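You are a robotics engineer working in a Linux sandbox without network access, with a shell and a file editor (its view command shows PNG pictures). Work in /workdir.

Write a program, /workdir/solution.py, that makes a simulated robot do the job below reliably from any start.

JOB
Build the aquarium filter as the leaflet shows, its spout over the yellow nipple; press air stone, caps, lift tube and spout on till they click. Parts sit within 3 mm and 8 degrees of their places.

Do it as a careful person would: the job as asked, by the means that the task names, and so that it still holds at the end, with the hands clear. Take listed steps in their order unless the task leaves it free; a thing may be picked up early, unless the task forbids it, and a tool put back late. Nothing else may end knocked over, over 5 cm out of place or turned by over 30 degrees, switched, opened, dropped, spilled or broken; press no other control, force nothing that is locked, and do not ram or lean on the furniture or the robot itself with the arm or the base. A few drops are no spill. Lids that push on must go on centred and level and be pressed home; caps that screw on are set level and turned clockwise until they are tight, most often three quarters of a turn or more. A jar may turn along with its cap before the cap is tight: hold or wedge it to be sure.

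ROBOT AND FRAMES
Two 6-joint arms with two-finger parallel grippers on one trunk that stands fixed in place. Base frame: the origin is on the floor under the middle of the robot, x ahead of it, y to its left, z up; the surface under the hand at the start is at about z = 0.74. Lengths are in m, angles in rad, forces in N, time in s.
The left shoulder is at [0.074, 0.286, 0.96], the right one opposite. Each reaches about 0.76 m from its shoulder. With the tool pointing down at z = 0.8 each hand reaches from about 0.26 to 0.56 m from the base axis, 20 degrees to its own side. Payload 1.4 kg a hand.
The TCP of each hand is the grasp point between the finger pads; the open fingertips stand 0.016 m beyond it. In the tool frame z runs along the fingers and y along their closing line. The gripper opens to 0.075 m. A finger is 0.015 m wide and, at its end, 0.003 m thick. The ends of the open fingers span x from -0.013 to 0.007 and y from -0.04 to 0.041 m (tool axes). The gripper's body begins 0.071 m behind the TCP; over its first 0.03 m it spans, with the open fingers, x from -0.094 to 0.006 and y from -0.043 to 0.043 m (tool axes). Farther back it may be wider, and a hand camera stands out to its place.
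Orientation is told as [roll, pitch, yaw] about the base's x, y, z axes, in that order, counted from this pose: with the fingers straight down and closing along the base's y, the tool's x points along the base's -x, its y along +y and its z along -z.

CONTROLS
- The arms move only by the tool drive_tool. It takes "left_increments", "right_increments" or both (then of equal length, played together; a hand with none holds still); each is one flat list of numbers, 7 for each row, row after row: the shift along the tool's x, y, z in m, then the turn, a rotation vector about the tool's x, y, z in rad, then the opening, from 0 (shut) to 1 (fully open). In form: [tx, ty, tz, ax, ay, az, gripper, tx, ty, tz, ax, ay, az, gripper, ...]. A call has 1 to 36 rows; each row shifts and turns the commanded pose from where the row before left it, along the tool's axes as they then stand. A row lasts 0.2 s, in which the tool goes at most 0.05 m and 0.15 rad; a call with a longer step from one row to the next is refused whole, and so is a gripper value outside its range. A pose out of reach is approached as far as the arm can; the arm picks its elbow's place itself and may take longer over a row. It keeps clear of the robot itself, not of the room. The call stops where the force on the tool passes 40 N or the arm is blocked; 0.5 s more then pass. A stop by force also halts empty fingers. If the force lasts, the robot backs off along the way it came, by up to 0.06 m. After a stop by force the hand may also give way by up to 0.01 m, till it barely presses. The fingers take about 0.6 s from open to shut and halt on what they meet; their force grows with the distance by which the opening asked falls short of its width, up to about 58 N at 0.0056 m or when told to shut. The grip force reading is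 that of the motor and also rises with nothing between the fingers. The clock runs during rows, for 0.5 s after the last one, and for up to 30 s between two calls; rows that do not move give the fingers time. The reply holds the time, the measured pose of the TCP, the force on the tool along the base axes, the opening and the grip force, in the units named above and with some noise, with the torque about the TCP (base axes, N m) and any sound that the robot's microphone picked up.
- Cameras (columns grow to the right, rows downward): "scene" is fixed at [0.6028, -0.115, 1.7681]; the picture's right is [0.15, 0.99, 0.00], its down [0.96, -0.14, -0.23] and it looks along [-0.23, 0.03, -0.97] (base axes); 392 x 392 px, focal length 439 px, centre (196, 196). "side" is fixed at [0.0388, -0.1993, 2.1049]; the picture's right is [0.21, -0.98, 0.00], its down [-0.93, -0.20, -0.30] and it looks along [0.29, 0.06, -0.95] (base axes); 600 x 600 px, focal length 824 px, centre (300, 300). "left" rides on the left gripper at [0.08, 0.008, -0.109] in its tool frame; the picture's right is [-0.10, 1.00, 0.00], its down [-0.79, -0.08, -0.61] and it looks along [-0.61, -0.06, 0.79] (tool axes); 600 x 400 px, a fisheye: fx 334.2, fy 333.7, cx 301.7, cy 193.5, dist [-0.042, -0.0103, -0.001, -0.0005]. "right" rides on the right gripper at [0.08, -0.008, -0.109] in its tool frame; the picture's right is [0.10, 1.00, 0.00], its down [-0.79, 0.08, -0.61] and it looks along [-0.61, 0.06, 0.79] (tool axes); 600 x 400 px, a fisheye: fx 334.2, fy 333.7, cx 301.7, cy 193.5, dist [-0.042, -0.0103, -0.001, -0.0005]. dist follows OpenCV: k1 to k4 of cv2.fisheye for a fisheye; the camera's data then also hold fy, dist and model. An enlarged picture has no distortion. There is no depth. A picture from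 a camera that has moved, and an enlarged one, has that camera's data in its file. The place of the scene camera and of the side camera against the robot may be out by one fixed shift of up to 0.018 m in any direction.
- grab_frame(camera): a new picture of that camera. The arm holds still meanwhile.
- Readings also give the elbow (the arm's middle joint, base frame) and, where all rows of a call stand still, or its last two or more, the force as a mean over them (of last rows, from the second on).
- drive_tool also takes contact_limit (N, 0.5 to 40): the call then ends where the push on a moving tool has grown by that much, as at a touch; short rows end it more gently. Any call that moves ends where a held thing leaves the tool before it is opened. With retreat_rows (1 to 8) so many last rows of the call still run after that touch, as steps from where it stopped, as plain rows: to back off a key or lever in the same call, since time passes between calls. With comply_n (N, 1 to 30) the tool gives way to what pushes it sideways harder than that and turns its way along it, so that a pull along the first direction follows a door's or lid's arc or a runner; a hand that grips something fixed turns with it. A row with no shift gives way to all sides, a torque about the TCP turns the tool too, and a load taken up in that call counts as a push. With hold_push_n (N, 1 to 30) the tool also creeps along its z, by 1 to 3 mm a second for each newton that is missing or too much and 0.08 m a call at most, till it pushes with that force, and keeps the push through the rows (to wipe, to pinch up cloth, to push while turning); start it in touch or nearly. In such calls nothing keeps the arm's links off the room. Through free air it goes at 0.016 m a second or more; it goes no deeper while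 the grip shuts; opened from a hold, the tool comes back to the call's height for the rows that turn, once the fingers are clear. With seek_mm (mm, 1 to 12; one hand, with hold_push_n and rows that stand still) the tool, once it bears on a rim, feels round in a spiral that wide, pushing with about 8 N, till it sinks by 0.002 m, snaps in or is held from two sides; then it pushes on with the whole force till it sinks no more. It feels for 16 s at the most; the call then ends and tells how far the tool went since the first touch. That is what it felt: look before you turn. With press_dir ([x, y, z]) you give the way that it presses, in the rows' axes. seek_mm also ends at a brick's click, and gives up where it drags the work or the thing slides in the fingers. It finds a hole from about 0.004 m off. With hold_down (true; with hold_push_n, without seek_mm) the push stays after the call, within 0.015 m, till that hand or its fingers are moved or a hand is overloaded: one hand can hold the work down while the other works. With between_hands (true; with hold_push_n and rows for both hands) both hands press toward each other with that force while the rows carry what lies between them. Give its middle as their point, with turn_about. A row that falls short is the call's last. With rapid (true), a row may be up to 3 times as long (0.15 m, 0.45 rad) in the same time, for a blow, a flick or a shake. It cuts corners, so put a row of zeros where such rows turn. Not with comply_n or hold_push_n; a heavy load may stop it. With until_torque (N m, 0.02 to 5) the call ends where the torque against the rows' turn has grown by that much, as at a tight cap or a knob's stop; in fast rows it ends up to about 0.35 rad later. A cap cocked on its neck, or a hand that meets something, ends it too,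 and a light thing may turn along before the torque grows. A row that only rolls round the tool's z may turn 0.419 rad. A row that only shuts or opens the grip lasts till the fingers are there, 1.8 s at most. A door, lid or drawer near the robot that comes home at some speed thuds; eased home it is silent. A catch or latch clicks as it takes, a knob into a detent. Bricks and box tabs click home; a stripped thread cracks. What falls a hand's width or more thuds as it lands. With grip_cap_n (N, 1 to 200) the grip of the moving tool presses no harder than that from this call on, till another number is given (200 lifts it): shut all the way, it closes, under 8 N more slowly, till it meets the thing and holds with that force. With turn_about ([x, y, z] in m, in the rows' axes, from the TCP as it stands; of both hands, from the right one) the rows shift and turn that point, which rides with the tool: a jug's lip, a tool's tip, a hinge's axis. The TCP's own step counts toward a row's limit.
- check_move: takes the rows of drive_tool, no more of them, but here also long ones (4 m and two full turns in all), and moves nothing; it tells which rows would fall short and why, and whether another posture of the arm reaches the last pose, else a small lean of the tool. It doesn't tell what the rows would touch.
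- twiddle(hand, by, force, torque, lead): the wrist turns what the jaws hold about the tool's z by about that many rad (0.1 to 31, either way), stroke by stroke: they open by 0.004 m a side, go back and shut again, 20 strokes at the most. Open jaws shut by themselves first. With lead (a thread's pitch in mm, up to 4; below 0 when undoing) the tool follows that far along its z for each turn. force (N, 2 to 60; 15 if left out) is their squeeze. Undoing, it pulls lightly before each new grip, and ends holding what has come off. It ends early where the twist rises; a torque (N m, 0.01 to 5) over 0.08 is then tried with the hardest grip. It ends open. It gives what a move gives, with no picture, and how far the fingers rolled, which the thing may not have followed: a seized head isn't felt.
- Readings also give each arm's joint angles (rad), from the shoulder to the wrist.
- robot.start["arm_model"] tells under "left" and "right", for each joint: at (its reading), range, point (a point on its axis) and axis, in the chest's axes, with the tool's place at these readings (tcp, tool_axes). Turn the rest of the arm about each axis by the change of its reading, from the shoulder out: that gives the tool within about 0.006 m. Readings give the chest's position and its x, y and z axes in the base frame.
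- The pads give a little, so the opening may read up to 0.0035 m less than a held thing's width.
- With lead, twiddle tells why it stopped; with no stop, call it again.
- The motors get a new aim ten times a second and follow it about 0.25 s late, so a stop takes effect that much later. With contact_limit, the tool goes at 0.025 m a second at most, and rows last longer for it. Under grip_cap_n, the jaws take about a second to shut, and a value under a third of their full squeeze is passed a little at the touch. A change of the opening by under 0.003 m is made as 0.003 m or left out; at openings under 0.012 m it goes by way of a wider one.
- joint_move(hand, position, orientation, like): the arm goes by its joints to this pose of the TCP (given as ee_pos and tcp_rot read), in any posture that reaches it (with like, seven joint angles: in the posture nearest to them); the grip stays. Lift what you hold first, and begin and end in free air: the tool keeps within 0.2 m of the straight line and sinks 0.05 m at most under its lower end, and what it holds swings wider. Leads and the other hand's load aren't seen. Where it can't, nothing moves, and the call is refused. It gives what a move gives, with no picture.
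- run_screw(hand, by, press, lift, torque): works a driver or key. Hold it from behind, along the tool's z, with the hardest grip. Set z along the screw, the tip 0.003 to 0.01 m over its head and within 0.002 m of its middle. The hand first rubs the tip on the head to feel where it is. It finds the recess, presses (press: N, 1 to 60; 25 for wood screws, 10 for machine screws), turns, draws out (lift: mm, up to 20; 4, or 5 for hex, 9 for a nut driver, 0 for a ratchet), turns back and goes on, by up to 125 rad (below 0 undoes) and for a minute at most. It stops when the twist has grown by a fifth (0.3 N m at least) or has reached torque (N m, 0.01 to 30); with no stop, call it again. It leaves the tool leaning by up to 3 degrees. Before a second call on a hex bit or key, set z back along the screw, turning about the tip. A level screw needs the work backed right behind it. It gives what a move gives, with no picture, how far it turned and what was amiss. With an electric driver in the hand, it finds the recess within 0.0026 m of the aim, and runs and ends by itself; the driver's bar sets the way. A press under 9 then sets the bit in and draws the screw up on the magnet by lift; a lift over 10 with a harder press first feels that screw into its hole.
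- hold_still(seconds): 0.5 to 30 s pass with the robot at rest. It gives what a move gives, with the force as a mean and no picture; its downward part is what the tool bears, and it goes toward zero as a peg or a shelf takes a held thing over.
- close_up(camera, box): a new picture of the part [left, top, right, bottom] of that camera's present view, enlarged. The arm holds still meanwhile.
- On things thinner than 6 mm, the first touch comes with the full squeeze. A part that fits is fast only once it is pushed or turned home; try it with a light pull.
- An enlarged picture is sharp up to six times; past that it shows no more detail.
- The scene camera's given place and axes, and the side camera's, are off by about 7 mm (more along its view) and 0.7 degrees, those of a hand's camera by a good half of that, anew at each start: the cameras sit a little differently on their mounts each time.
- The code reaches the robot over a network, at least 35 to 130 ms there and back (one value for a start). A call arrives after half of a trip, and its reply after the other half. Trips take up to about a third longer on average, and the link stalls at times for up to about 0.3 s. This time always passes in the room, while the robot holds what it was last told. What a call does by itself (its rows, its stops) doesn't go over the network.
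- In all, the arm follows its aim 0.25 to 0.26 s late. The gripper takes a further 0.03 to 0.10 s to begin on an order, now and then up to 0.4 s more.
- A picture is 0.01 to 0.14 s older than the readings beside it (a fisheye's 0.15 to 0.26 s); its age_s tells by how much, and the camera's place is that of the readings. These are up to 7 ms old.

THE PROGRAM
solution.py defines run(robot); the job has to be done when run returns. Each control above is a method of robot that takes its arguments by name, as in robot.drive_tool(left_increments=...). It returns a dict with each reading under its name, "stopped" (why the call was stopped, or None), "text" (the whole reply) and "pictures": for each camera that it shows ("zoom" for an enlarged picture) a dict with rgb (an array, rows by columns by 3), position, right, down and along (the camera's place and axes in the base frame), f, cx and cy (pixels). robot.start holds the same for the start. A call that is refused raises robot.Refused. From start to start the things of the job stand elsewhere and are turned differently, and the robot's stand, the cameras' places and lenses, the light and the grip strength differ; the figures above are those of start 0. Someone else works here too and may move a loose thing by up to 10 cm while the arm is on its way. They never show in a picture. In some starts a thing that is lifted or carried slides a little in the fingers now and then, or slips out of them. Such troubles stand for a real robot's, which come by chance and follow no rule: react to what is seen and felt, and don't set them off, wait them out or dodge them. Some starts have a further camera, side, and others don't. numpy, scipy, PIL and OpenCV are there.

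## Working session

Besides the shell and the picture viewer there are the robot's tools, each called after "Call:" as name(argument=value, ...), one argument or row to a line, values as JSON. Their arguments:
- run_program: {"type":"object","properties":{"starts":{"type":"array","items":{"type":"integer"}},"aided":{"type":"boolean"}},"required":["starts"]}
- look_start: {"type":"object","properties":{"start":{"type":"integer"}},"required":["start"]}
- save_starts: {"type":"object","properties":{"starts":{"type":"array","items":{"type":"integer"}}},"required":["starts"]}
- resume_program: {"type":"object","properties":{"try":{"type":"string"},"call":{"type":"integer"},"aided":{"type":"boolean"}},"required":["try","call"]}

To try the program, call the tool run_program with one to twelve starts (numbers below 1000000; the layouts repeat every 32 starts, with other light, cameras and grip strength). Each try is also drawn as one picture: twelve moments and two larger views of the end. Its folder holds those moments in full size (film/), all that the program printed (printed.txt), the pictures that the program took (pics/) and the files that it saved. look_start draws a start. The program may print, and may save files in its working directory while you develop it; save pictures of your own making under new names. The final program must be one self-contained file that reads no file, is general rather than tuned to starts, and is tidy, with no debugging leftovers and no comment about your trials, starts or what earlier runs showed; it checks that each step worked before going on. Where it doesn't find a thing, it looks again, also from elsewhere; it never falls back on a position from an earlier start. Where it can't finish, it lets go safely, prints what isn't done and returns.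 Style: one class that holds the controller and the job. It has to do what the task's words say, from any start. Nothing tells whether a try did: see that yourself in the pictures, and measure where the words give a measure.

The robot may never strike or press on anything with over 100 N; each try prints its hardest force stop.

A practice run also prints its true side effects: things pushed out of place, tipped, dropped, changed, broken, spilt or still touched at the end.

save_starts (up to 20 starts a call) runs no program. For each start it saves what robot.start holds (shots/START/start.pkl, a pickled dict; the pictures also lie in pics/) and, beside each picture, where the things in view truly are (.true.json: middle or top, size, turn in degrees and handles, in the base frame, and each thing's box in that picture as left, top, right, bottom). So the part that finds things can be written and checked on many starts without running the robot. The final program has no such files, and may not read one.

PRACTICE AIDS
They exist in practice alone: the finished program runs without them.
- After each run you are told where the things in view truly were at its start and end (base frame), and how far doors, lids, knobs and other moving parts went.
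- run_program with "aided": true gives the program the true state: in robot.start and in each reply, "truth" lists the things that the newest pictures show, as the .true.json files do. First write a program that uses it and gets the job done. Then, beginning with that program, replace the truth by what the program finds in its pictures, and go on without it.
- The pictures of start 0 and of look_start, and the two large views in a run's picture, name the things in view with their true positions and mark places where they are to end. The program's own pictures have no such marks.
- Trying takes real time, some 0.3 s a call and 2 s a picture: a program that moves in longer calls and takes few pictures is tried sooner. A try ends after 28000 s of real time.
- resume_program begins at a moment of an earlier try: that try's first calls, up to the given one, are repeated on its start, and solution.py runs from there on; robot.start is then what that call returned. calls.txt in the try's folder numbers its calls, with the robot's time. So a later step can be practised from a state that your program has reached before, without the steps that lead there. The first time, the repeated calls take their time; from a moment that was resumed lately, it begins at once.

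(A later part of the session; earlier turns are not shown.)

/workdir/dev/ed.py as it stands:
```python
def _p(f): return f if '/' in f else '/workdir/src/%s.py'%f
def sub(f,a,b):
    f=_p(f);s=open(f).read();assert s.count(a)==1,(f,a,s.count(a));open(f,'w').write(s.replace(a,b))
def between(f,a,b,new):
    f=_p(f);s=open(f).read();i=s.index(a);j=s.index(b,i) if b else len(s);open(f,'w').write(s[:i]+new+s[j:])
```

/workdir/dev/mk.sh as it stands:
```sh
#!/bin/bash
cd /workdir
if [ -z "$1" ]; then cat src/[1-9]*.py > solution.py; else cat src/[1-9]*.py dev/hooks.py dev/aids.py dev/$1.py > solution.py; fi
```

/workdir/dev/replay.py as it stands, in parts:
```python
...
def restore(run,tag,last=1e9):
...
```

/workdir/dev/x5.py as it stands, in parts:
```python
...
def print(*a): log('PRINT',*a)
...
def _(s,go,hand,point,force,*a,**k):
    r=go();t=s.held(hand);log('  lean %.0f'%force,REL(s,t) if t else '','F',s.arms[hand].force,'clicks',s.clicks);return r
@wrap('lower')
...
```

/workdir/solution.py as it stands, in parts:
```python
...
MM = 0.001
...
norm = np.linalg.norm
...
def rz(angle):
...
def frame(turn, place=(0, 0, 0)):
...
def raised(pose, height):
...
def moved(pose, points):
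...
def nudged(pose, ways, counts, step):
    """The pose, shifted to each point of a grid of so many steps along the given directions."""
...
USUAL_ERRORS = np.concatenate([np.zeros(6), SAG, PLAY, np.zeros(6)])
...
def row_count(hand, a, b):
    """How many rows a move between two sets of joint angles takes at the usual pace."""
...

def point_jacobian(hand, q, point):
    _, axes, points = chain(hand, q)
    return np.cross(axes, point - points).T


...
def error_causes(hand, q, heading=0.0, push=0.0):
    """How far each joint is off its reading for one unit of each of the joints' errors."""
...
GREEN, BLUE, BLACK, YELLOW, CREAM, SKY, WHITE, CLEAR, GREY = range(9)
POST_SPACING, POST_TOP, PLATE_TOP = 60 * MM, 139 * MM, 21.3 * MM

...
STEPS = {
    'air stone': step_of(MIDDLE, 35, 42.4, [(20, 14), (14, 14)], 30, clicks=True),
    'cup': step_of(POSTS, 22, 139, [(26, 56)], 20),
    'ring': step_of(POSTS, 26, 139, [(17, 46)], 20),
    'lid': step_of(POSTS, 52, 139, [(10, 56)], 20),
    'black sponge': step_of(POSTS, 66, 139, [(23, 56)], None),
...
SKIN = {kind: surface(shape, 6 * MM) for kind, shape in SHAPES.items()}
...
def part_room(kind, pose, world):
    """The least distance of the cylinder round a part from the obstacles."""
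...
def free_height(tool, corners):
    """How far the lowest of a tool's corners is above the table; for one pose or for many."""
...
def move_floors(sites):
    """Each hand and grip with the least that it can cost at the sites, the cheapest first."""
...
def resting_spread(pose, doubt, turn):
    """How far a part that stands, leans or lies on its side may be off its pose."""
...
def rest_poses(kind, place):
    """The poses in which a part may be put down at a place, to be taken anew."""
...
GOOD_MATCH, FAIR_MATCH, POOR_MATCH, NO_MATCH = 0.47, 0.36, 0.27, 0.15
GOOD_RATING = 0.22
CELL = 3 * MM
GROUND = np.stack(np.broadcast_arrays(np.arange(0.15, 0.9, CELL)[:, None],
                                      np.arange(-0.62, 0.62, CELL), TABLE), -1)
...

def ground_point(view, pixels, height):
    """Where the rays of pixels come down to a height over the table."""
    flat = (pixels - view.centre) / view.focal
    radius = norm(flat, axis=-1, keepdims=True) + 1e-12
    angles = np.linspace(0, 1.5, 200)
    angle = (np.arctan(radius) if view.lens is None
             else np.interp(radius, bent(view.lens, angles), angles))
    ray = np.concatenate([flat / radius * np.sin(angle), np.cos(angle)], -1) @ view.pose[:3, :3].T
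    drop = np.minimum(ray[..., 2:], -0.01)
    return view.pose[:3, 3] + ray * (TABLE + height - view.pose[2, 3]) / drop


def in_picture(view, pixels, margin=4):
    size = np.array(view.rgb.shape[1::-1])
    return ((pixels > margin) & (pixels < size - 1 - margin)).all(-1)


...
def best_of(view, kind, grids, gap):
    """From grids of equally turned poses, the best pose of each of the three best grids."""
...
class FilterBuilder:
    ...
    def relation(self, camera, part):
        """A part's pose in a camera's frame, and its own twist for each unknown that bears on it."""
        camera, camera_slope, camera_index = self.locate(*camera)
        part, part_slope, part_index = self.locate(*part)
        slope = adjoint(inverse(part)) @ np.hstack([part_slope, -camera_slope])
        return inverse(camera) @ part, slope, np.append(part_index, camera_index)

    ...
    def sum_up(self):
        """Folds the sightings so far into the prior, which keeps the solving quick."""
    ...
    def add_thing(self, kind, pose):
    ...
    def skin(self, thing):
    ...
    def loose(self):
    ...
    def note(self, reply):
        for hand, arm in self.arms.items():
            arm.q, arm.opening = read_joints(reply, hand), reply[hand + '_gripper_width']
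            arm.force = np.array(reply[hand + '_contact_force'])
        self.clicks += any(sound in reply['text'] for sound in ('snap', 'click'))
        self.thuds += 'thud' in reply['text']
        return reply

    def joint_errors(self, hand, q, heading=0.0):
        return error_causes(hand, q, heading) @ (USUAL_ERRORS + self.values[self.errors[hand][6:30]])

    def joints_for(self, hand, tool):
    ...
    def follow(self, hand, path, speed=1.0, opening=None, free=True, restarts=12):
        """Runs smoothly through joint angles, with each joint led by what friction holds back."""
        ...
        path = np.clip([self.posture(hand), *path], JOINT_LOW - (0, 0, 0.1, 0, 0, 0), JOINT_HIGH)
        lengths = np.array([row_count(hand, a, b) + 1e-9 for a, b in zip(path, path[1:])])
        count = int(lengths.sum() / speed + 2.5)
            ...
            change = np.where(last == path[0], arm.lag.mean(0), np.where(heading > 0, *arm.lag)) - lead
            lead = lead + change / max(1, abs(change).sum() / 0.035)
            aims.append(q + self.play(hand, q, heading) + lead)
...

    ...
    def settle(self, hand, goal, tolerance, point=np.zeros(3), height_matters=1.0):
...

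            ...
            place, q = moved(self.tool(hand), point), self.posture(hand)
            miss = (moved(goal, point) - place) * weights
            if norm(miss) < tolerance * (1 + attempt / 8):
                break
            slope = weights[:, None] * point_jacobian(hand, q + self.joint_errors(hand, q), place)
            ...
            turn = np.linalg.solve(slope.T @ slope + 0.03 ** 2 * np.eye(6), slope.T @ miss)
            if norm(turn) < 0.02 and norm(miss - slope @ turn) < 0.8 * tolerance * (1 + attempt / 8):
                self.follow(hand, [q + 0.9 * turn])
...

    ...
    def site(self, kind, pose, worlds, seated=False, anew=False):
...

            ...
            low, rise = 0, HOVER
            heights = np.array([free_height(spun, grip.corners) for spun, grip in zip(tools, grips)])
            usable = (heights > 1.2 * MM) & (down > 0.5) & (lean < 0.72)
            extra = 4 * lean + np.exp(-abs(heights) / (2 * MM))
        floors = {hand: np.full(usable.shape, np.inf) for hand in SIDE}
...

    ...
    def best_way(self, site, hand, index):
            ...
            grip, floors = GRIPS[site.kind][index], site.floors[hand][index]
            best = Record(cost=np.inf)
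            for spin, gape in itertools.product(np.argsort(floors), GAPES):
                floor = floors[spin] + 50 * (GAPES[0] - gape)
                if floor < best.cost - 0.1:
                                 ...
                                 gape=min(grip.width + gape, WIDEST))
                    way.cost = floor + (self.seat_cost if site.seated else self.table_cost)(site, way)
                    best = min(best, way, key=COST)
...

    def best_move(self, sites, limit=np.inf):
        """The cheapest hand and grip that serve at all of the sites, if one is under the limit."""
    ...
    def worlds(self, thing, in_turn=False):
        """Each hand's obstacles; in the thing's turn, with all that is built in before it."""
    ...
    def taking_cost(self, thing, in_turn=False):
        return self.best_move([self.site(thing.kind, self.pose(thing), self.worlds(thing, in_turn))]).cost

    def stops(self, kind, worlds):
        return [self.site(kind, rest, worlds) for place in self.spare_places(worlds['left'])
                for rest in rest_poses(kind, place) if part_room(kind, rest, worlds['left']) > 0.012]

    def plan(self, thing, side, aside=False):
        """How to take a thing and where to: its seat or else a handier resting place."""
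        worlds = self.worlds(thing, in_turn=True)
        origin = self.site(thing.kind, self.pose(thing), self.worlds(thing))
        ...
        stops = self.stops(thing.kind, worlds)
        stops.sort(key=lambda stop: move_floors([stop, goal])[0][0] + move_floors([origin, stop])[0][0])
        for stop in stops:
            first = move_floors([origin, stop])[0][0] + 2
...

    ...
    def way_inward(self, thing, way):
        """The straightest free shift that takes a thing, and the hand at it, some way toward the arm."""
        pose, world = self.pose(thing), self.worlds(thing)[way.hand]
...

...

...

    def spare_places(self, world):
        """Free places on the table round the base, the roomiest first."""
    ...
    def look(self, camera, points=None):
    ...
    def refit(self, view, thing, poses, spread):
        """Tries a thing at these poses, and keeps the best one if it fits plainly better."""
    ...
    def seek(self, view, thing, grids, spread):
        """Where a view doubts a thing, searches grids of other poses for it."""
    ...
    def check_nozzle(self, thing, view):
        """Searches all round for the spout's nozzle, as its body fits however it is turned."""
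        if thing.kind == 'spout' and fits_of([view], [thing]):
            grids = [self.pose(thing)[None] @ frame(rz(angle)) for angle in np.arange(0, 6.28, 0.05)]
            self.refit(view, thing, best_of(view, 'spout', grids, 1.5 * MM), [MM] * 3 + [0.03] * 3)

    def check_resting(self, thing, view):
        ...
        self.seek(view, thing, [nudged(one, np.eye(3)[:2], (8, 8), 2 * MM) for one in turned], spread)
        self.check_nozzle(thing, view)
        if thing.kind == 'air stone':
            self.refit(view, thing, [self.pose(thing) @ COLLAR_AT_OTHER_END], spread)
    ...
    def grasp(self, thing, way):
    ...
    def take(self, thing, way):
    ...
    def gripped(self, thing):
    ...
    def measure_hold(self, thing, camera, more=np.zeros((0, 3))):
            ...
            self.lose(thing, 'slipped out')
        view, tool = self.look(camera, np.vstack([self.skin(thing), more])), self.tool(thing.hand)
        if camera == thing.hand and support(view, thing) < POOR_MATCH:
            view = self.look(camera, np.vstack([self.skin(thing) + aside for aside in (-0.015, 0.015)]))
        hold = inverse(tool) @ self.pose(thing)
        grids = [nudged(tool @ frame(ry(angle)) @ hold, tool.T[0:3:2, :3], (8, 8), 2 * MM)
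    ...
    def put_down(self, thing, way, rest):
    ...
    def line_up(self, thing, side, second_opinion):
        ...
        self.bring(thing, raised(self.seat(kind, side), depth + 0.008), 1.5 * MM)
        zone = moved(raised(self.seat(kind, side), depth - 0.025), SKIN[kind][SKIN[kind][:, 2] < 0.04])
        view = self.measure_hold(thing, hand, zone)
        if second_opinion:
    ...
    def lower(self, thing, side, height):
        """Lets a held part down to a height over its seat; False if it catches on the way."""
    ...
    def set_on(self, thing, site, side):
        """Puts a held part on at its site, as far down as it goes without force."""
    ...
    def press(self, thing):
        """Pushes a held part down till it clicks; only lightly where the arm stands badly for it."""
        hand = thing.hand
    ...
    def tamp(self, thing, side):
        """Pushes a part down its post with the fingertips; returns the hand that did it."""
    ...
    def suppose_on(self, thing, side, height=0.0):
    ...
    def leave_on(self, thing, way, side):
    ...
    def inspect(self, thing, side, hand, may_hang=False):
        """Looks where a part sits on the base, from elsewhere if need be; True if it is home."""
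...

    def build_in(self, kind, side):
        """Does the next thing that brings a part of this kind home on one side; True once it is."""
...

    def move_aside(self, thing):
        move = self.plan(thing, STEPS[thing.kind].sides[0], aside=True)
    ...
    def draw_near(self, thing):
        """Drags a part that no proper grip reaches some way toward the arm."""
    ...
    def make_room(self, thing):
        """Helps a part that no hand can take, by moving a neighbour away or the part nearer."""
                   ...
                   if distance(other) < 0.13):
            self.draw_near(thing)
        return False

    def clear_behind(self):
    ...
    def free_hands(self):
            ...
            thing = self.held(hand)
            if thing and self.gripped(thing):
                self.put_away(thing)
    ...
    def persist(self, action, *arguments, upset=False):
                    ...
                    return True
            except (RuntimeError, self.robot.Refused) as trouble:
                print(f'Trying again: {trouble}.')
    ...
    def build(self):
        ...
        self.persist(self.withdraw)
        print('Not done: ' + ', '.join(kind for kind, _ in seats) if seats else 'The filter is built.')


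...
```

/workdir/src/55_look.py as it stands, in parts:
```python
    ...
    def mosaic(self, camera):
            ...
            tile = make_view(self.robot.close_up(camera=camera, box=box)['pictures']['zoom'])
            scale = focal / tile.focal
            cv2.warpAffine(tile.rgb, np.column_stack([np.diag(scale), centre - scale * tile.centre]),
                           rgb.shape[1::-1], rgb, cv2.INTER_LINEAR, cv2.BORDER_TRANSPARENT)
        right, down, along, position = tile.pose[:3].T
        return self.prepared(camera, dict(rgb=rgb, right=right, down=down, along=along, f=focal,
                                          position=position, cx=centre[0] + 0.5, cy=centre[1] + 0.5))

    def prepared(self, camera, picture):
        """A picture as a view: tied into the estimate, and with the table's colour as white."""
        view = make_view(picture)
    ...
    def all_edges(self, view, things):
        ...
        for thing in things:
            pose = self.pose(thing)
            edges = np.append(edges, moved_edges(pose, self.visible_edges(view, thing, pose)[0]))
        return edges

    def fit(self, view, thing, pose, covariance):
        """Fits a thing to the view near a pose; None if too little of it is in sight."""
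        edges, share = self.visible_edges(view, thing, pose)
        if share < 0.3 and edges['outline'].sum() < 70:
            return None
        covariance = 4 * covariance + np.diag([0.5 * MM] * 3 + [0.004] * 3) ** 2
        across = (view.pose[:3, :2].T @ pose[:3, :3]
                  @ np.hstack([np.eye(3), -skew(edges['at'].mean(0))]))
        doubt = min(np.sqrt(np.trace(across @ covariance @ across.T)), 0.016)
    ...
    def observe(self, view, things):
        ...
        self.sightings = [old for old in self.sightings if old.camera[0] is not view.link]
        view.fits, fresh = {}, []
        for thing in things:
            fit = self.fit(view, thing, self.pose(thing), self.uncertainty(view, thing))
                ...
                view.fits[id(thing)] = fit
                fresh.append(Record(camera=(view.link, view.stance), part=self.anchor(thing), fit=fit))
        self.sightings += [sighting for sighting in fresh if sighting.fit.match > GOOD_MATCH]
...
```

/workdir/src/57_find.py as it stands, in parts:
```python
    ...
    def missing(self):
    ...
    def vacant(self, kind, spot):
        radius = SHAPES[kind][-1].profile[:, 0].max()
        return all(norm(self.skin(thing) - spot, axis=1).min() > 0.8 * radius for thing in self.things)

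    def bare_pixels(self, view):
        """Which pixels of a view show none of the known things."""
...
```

```bash
cd /workdir; cat > /tmp/e.py <<'E'
exec(open('/workdir/dev/ed.py').read())
sub('30_parts','POST_SPACING, POST_TOP, PLATE_TOP = 60 * MM, 139 * MM, 21.3 * MM','POST_SPACING, POST_TOP = 60 * MM, 139 * MM')
between('40_vision','def ground_point','def in_picture','')
sub('50_estimate',"A part's pose in a camera's frame, and its own twist for each unknown that bears on it.","A part's pose in a camera's frame, and its own twist for each unknown that moves it.")
between('55_look',"            scale = focal / tile.focal","    def prepared",'''            scale = focal / tile.focal
            placing = np.column_stack([np.diag(scale), centre - scale * tile.centre])
            cv2.warpAffine(tile.rgb, placing, rgb.shape[1::-1], rgb, cv2.INTER_LINEAR,
                           cv2.BORDER_TRANSPARENT)
        (right, down, along, position), (cx, cy) = tile.pose[:3].T, centre + 0.5
        return self.prepared(camera, dict(rgb=rgb, position=position, right=right, down=down,
                                          along=along, f=focal, cx=cx, cy=cy))

''')
sub('55_look','''        view.fits, fresh = {}, []
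''','''        view.fits, fresh, camera = {}, [], (view.link, view.stance)
''')
sub('55_look','Record(camera=(view.link, view.stance), part','Record(camera=camera, part')
sub('57_find','''        return all(norm(self.skin(thing) - spot, axis=1).min() > 0.8 * radius for thing in self.things)
''','''        return all(norm(self.skin(thing) - spot, axis=1).min() > 0.8 * radius
                   for thing in self.things)
''')
sub('60_move','''            arm.force = np.array(reply[hand + '_contact_force'])
''','')
sub('60_move','''        return error_causes(hand, q, heading) @ (USUAL_ERRORS + self.values[self.errors[hand][6:30]])
''','''        errors = USUAL_ERRORS + self.values[self.errors[hand][6:30]]
        return error_causes(hand, q, heading) @ errors
''')
sub('20_arm','def point_jacobian','''def paced(hand, path, speed):
    """The joint angles for each row of a move along a path, with a gentle start and end."""
    lengths = np.array([row_count(hand, a, b) + 1e-9 for a, b in zip(path, path[1:])])
    count = int(lengths.sum() / speed + 2.5)
    pace = np.minimum(np.minimum(np.arange(1, count + 1), np.arange(count, 0, -1)), 2.5)
    covered, marks = np.cumsum(pace) / pace.sum() * lengths.sum(), np.append(0, np.cumsum(lengths))
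    return np.transpose([np.interp(covered, marks, joint) for joint in path.T])


def point_jacobian''')
between('60_move',"        lengths = np.array([row_count(hand, a, b) + 1e-9","            lead = lead + change",'''        rows = paced(hand, path, speed)
        lead, last, heading, aims = arm.aim - arm.q, path[0], arm.heading, []
        for q in [*rows, rows[-1]]:
            turning = abs(q - last) > 0.0008
            heading = np.where(turning, np.sign(q - last), heading)
            last = np.where(turning, q, last)
            wanted = np.where(last == path[0], arm.lag.mean(0), np.where(heading > 0, *arm.lag))
''')
sub('60_move','lead = lead + change / max(1, abs(change).sum() / 0.035)','lead = lead + (wanted - lead) / max(1, abs(wanted - lead).sum() / 0.035)')
sub('60_move','''            miss = (moved(goal, point) - place) * weights
            if norm(miss) < tolerance * (1 + attempt / 8):
''','''            miss, enough = (moved(goal, point) - place) * weights, tolerance * (1 + attempt / 8)
            if norm(miss) < enough:
''')
sub('60_move','< 0.8 * tolerance * (1 + attempt / 8):','< 0.8 * enough:')
sub('65_plan','''            heights = np.array([free_height(spun, grip.corners) for spun, grip in zip(tools, grips)])
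''','''            heights = np.array([free_height(spun, grip.corners)
                                for spun, grip in zip(tools, grips)])
''')
sub('65_plan','''            best = Record(cost=np.inf)
            for spin, gape''','''            best = Record(cost=np.inf)
            room_cost = self.seat_cost if site.seated else self.table_cost
            for spin, gape''')
sub('65_plan','floor + (self.seat_cost if site.seated else self.table_cost)(site, way)','floor + room_cost(site, way)')
sub('65_plan','''        return self.best_move([self.site(thing.kind, self.pose(thing), self.worlds(thing, in_turn))]).cost
''','''        site = self.site(thing.kind, self.pose(thing), self.worlds(thing, in_turn))
        return self.best_move([site]).cost
''')
between('65_plan','    def stops(','    def plan','''    def stops(self, kind, worlds):
        """The sites where a part can be put down on its way."""
        world = worlds['left']
        return [self.site(kind, rest, worlds) for place in self.spare_places(world)
                for rest in rest_poses(kind, place) if part_room(kind, rest, world) > 0.012]

''')
sub('65_plan','''        stops.sort(key=lambda stop: move_floors([stop, goal])[0][0] + move_floors([origin, stop])[0][0])
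''','''        stops.sort(key=lambda stop: sum(move_floors([stop, end])[0][0] for end in (origin, goal)))
''')
sub('65_plan','The straightest free shift that takes a thing, and the hand at it, some way toward the arm.','The straightest free shift that takes a thing, and the hand at it, toward the arm.')
between('70_work',"            grids = [self.pose(thing)[None] @ frame","        self.check_nozzle(thing, view)\n        if thing.kind == 'air stone'",'''            pose = self.pose(thing)
            grids = [pose[None] @ frame(rz(angle)) for angle in np.arange(0, 2 * np.pi, 0.05)]
            self.refit(view, thing, best_of(view, 'spout', grids, 1.5 * MM), [MM] * 3 + [0.03] * 3)

    def check_resting(self, thing, view):
        """Follows a loose thing that was nudged, and gives up one that is gone."""
        pose = self.pose(thing)
        spread = resting_spread(pose, 3 * MM, 0.06)
        grids = [nudged(frame(rz(angle) @ pose[:3, :3], pose[:3, 3]), np.eye(3)[:2], (8, 8), 2 * MM)
                 for angle in np.linspace(-0.4, 0.4, 9)]
        self.seek(view, thing, grids, spread)
''')
sub('70_work','''        view, tool = self.look(camera, np.vstack([self.skin(thing), more])), self.tool(thing.hand)
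''','''        skin = self.skin(thing)
        view = self.look(camera, np.vstack([skin, more]))
''')
sub('70_work','''            view = self.look(camera, np.vstack([self.skin(thing) + aside for aside in (-0.015, 0.015)]))
''','''            view = self.look(camera, np.vstack([skin - 0.015, skin + 0.015]))
        tool = self.tool(thing.hand)
''')
sub('80_build','''        zone = moved(raised(self.seat(kind, side), depth - 0.025), SKIN[kind][SKIN[kind][:, 2] < 0.04])
''','''        foot = SKIN[kind][SKIN[kind][:, 2] < 0.04]
        zone = moved(raised(self.seat(kind, side), depth - 0.025), foot)
''')
sub('80_build','only lightly where the arm stands badly for it.','only lightly if the arm stands badly for it.')
between('80_build','    def build_in(','    def move_aside','''    def finish(self, thing, way, side):
        """Presses a part home if it has to click, and lets go; True if it is then home."""
        clicks = STEPS[thing.kind].clicks
        if clicks:
            self.press(thing)
        self.leave_on(thing, way, side)
        return self.inspect(thing, side, way.hand, not clicks)

    def fetch(self, kind, side):
        """Takes a loose part to its seat or else to a handier place; True if it is then home."""
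        outward = side * self.pose(self.base)[:3, 1]
        thing = max((thing for thing in self.loose() if thing.kind == kind),
                    key=lambda thing: self.pose(thing)[:3, 3] @ outward)
        move, self.clicks = self.plan(thing, side), 0
        if move.cost == np.inf:
            self.make_room(thing)
            return False
        self.take(thing, move.take)
        if not move.goal.seated:
            self.put_down(thing, move.leave, move.goal.pose)
            return False
        return self.finish(thing, self.set_on(thing, move.goal, side), side)

    def press_anew(self, thing, side):
        """Takes a part that is set on in the best grip for pressing; True if it then clicks."""
        seat = self.seat(thing.kind, side)
        site = self.site(thing.kind, seat, self.worlds(thing), seated=True, anew=True)
        move = self.best_move([site])
        if move.cost == np.inf:
            raise RuntimeError(f'no hand can push the {thing.kind} home')
        self.grasp(thing, move.take)
        self.lower(thing, side, 0)
        return self.finish(thing, move.take, side)

    def build_in(self, kind, side):
        """Does the next thing that brings a part of this kind home on one side; True once it is."""
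        self.sum_up()
        thing, clicks = self.placed.get((kind, side)), STEPS[kind].clicks
        if thing and clicks:
            return self.clicks > 0 or self.press_anew(thing, side)
        if thing:
            return self.inspect(thing, side, self.tamp(thing, side))
        if kind not in self.missing():
            return self.fetch(kind, side)
        # A part that is nowhere on the table may have dropped onto its seat.
        thing = self.add_thing(kind, self.seat(kind, side))
        self.suppose_on(thing, side)
        return self.inspect(thing, side, 'left' if side > 0 else 'right', not clicks)

''')
sub('80_build','''            self.draw_near(thing)
        return False
''','''            self.draw_near(thing)
''')
sub('80_build','if thing and self.gripped(thing):','if thing and self.gripped(thing) and not self.clicks:')
sub('80_build','except (RuntimeError, self.robot.Refused) as trouble:','except (RuntimeError, self.robot.Refused, *FAILED_FIT) as trouble:')
sub('40_vision','GOOD_RATING = 0.22\n','GOOD_RATING = 0.22\nFAILED_FIT = (ValueError, ArithmeticError, cv2.error)\n')
sub('80_build','''        print('Not done: ' + ', '.join(kind for kind, _ in seats) if seats else 'The filter is built.')
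''','''        left_out = ', '.join(kind for kind, _ in seats)
        print(f'Not built in: {left_out}.' if left_out else 'The filter is built.')
''')
sub('/workdir/dev/x5.py',"s.arms[hand].force","s.robot.last[hand+'_contact_force']")
E
python3 /tmp/e.py; sed -i -e :a -e '/^\n*$/{$d;N;ba' -e '}' src/55_look.py; head -3 src/57_find.py | cat -A | cut -c1-60; tail -3 src/55_look.py | cat -A; dev/mk.sh;  awk 'length>100{print FILENAME": "FNR": "$0}' src/*.py; python3 dev/lint.py; grep -n -B2 -A1 -e '# -----' solution.py | cut -c1-50 | grep -v '^--$' | awk 'NR%4==1||NR%4==2' | tr '\n' '|'
```

```text
$
    # ------------------------------------------------------
$
        view.pose = guess @ inverse(turn)$
        self.observe(view, self.things)$
        self.observe(view, self.things)$
unused method __init__
unused fn run
27-|28-|113-|114-|296-|297-|477-|478-|672-|673-|950-        self.note(robot.start)|951-|1077-        return next((thing for thing in self.|1078-|1241-        self.observe(view, self.things)|1242-|1351-            self.account(views + self.survey(|1352-        self.sum_up()|1557-            self.travel(hand, PARKED[hand])|1558-|1759-        return chosen|1760-|1800-        self.travel(hand, best[1], WIDEST)|1801-|1987-        self.drive(hand, joint_line(arm.aim, |1988-|2223-        return True|2224-|
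```

```bash
cd /workdir; echo >> src/57_find.py; cp -r src old/src_029; dev/mk.sh x5; python3 -c "import ast;ast.parse(open('solution.py').read())"; rm -rf runs/026_start{79,8[0-79],9}*; cat > /tmp/h.py <<'E'
exec(open('/workdir/dev/replay.py').read())
B=restore('027_start107','cup1')
B.clicks=0
try: print(B.build_in('cup',1),B.robot.i)
except AssertionError as e: print('diverged',e,B.robot.i)
E
python3 /tmp/h.py
```

```text
True 128
```

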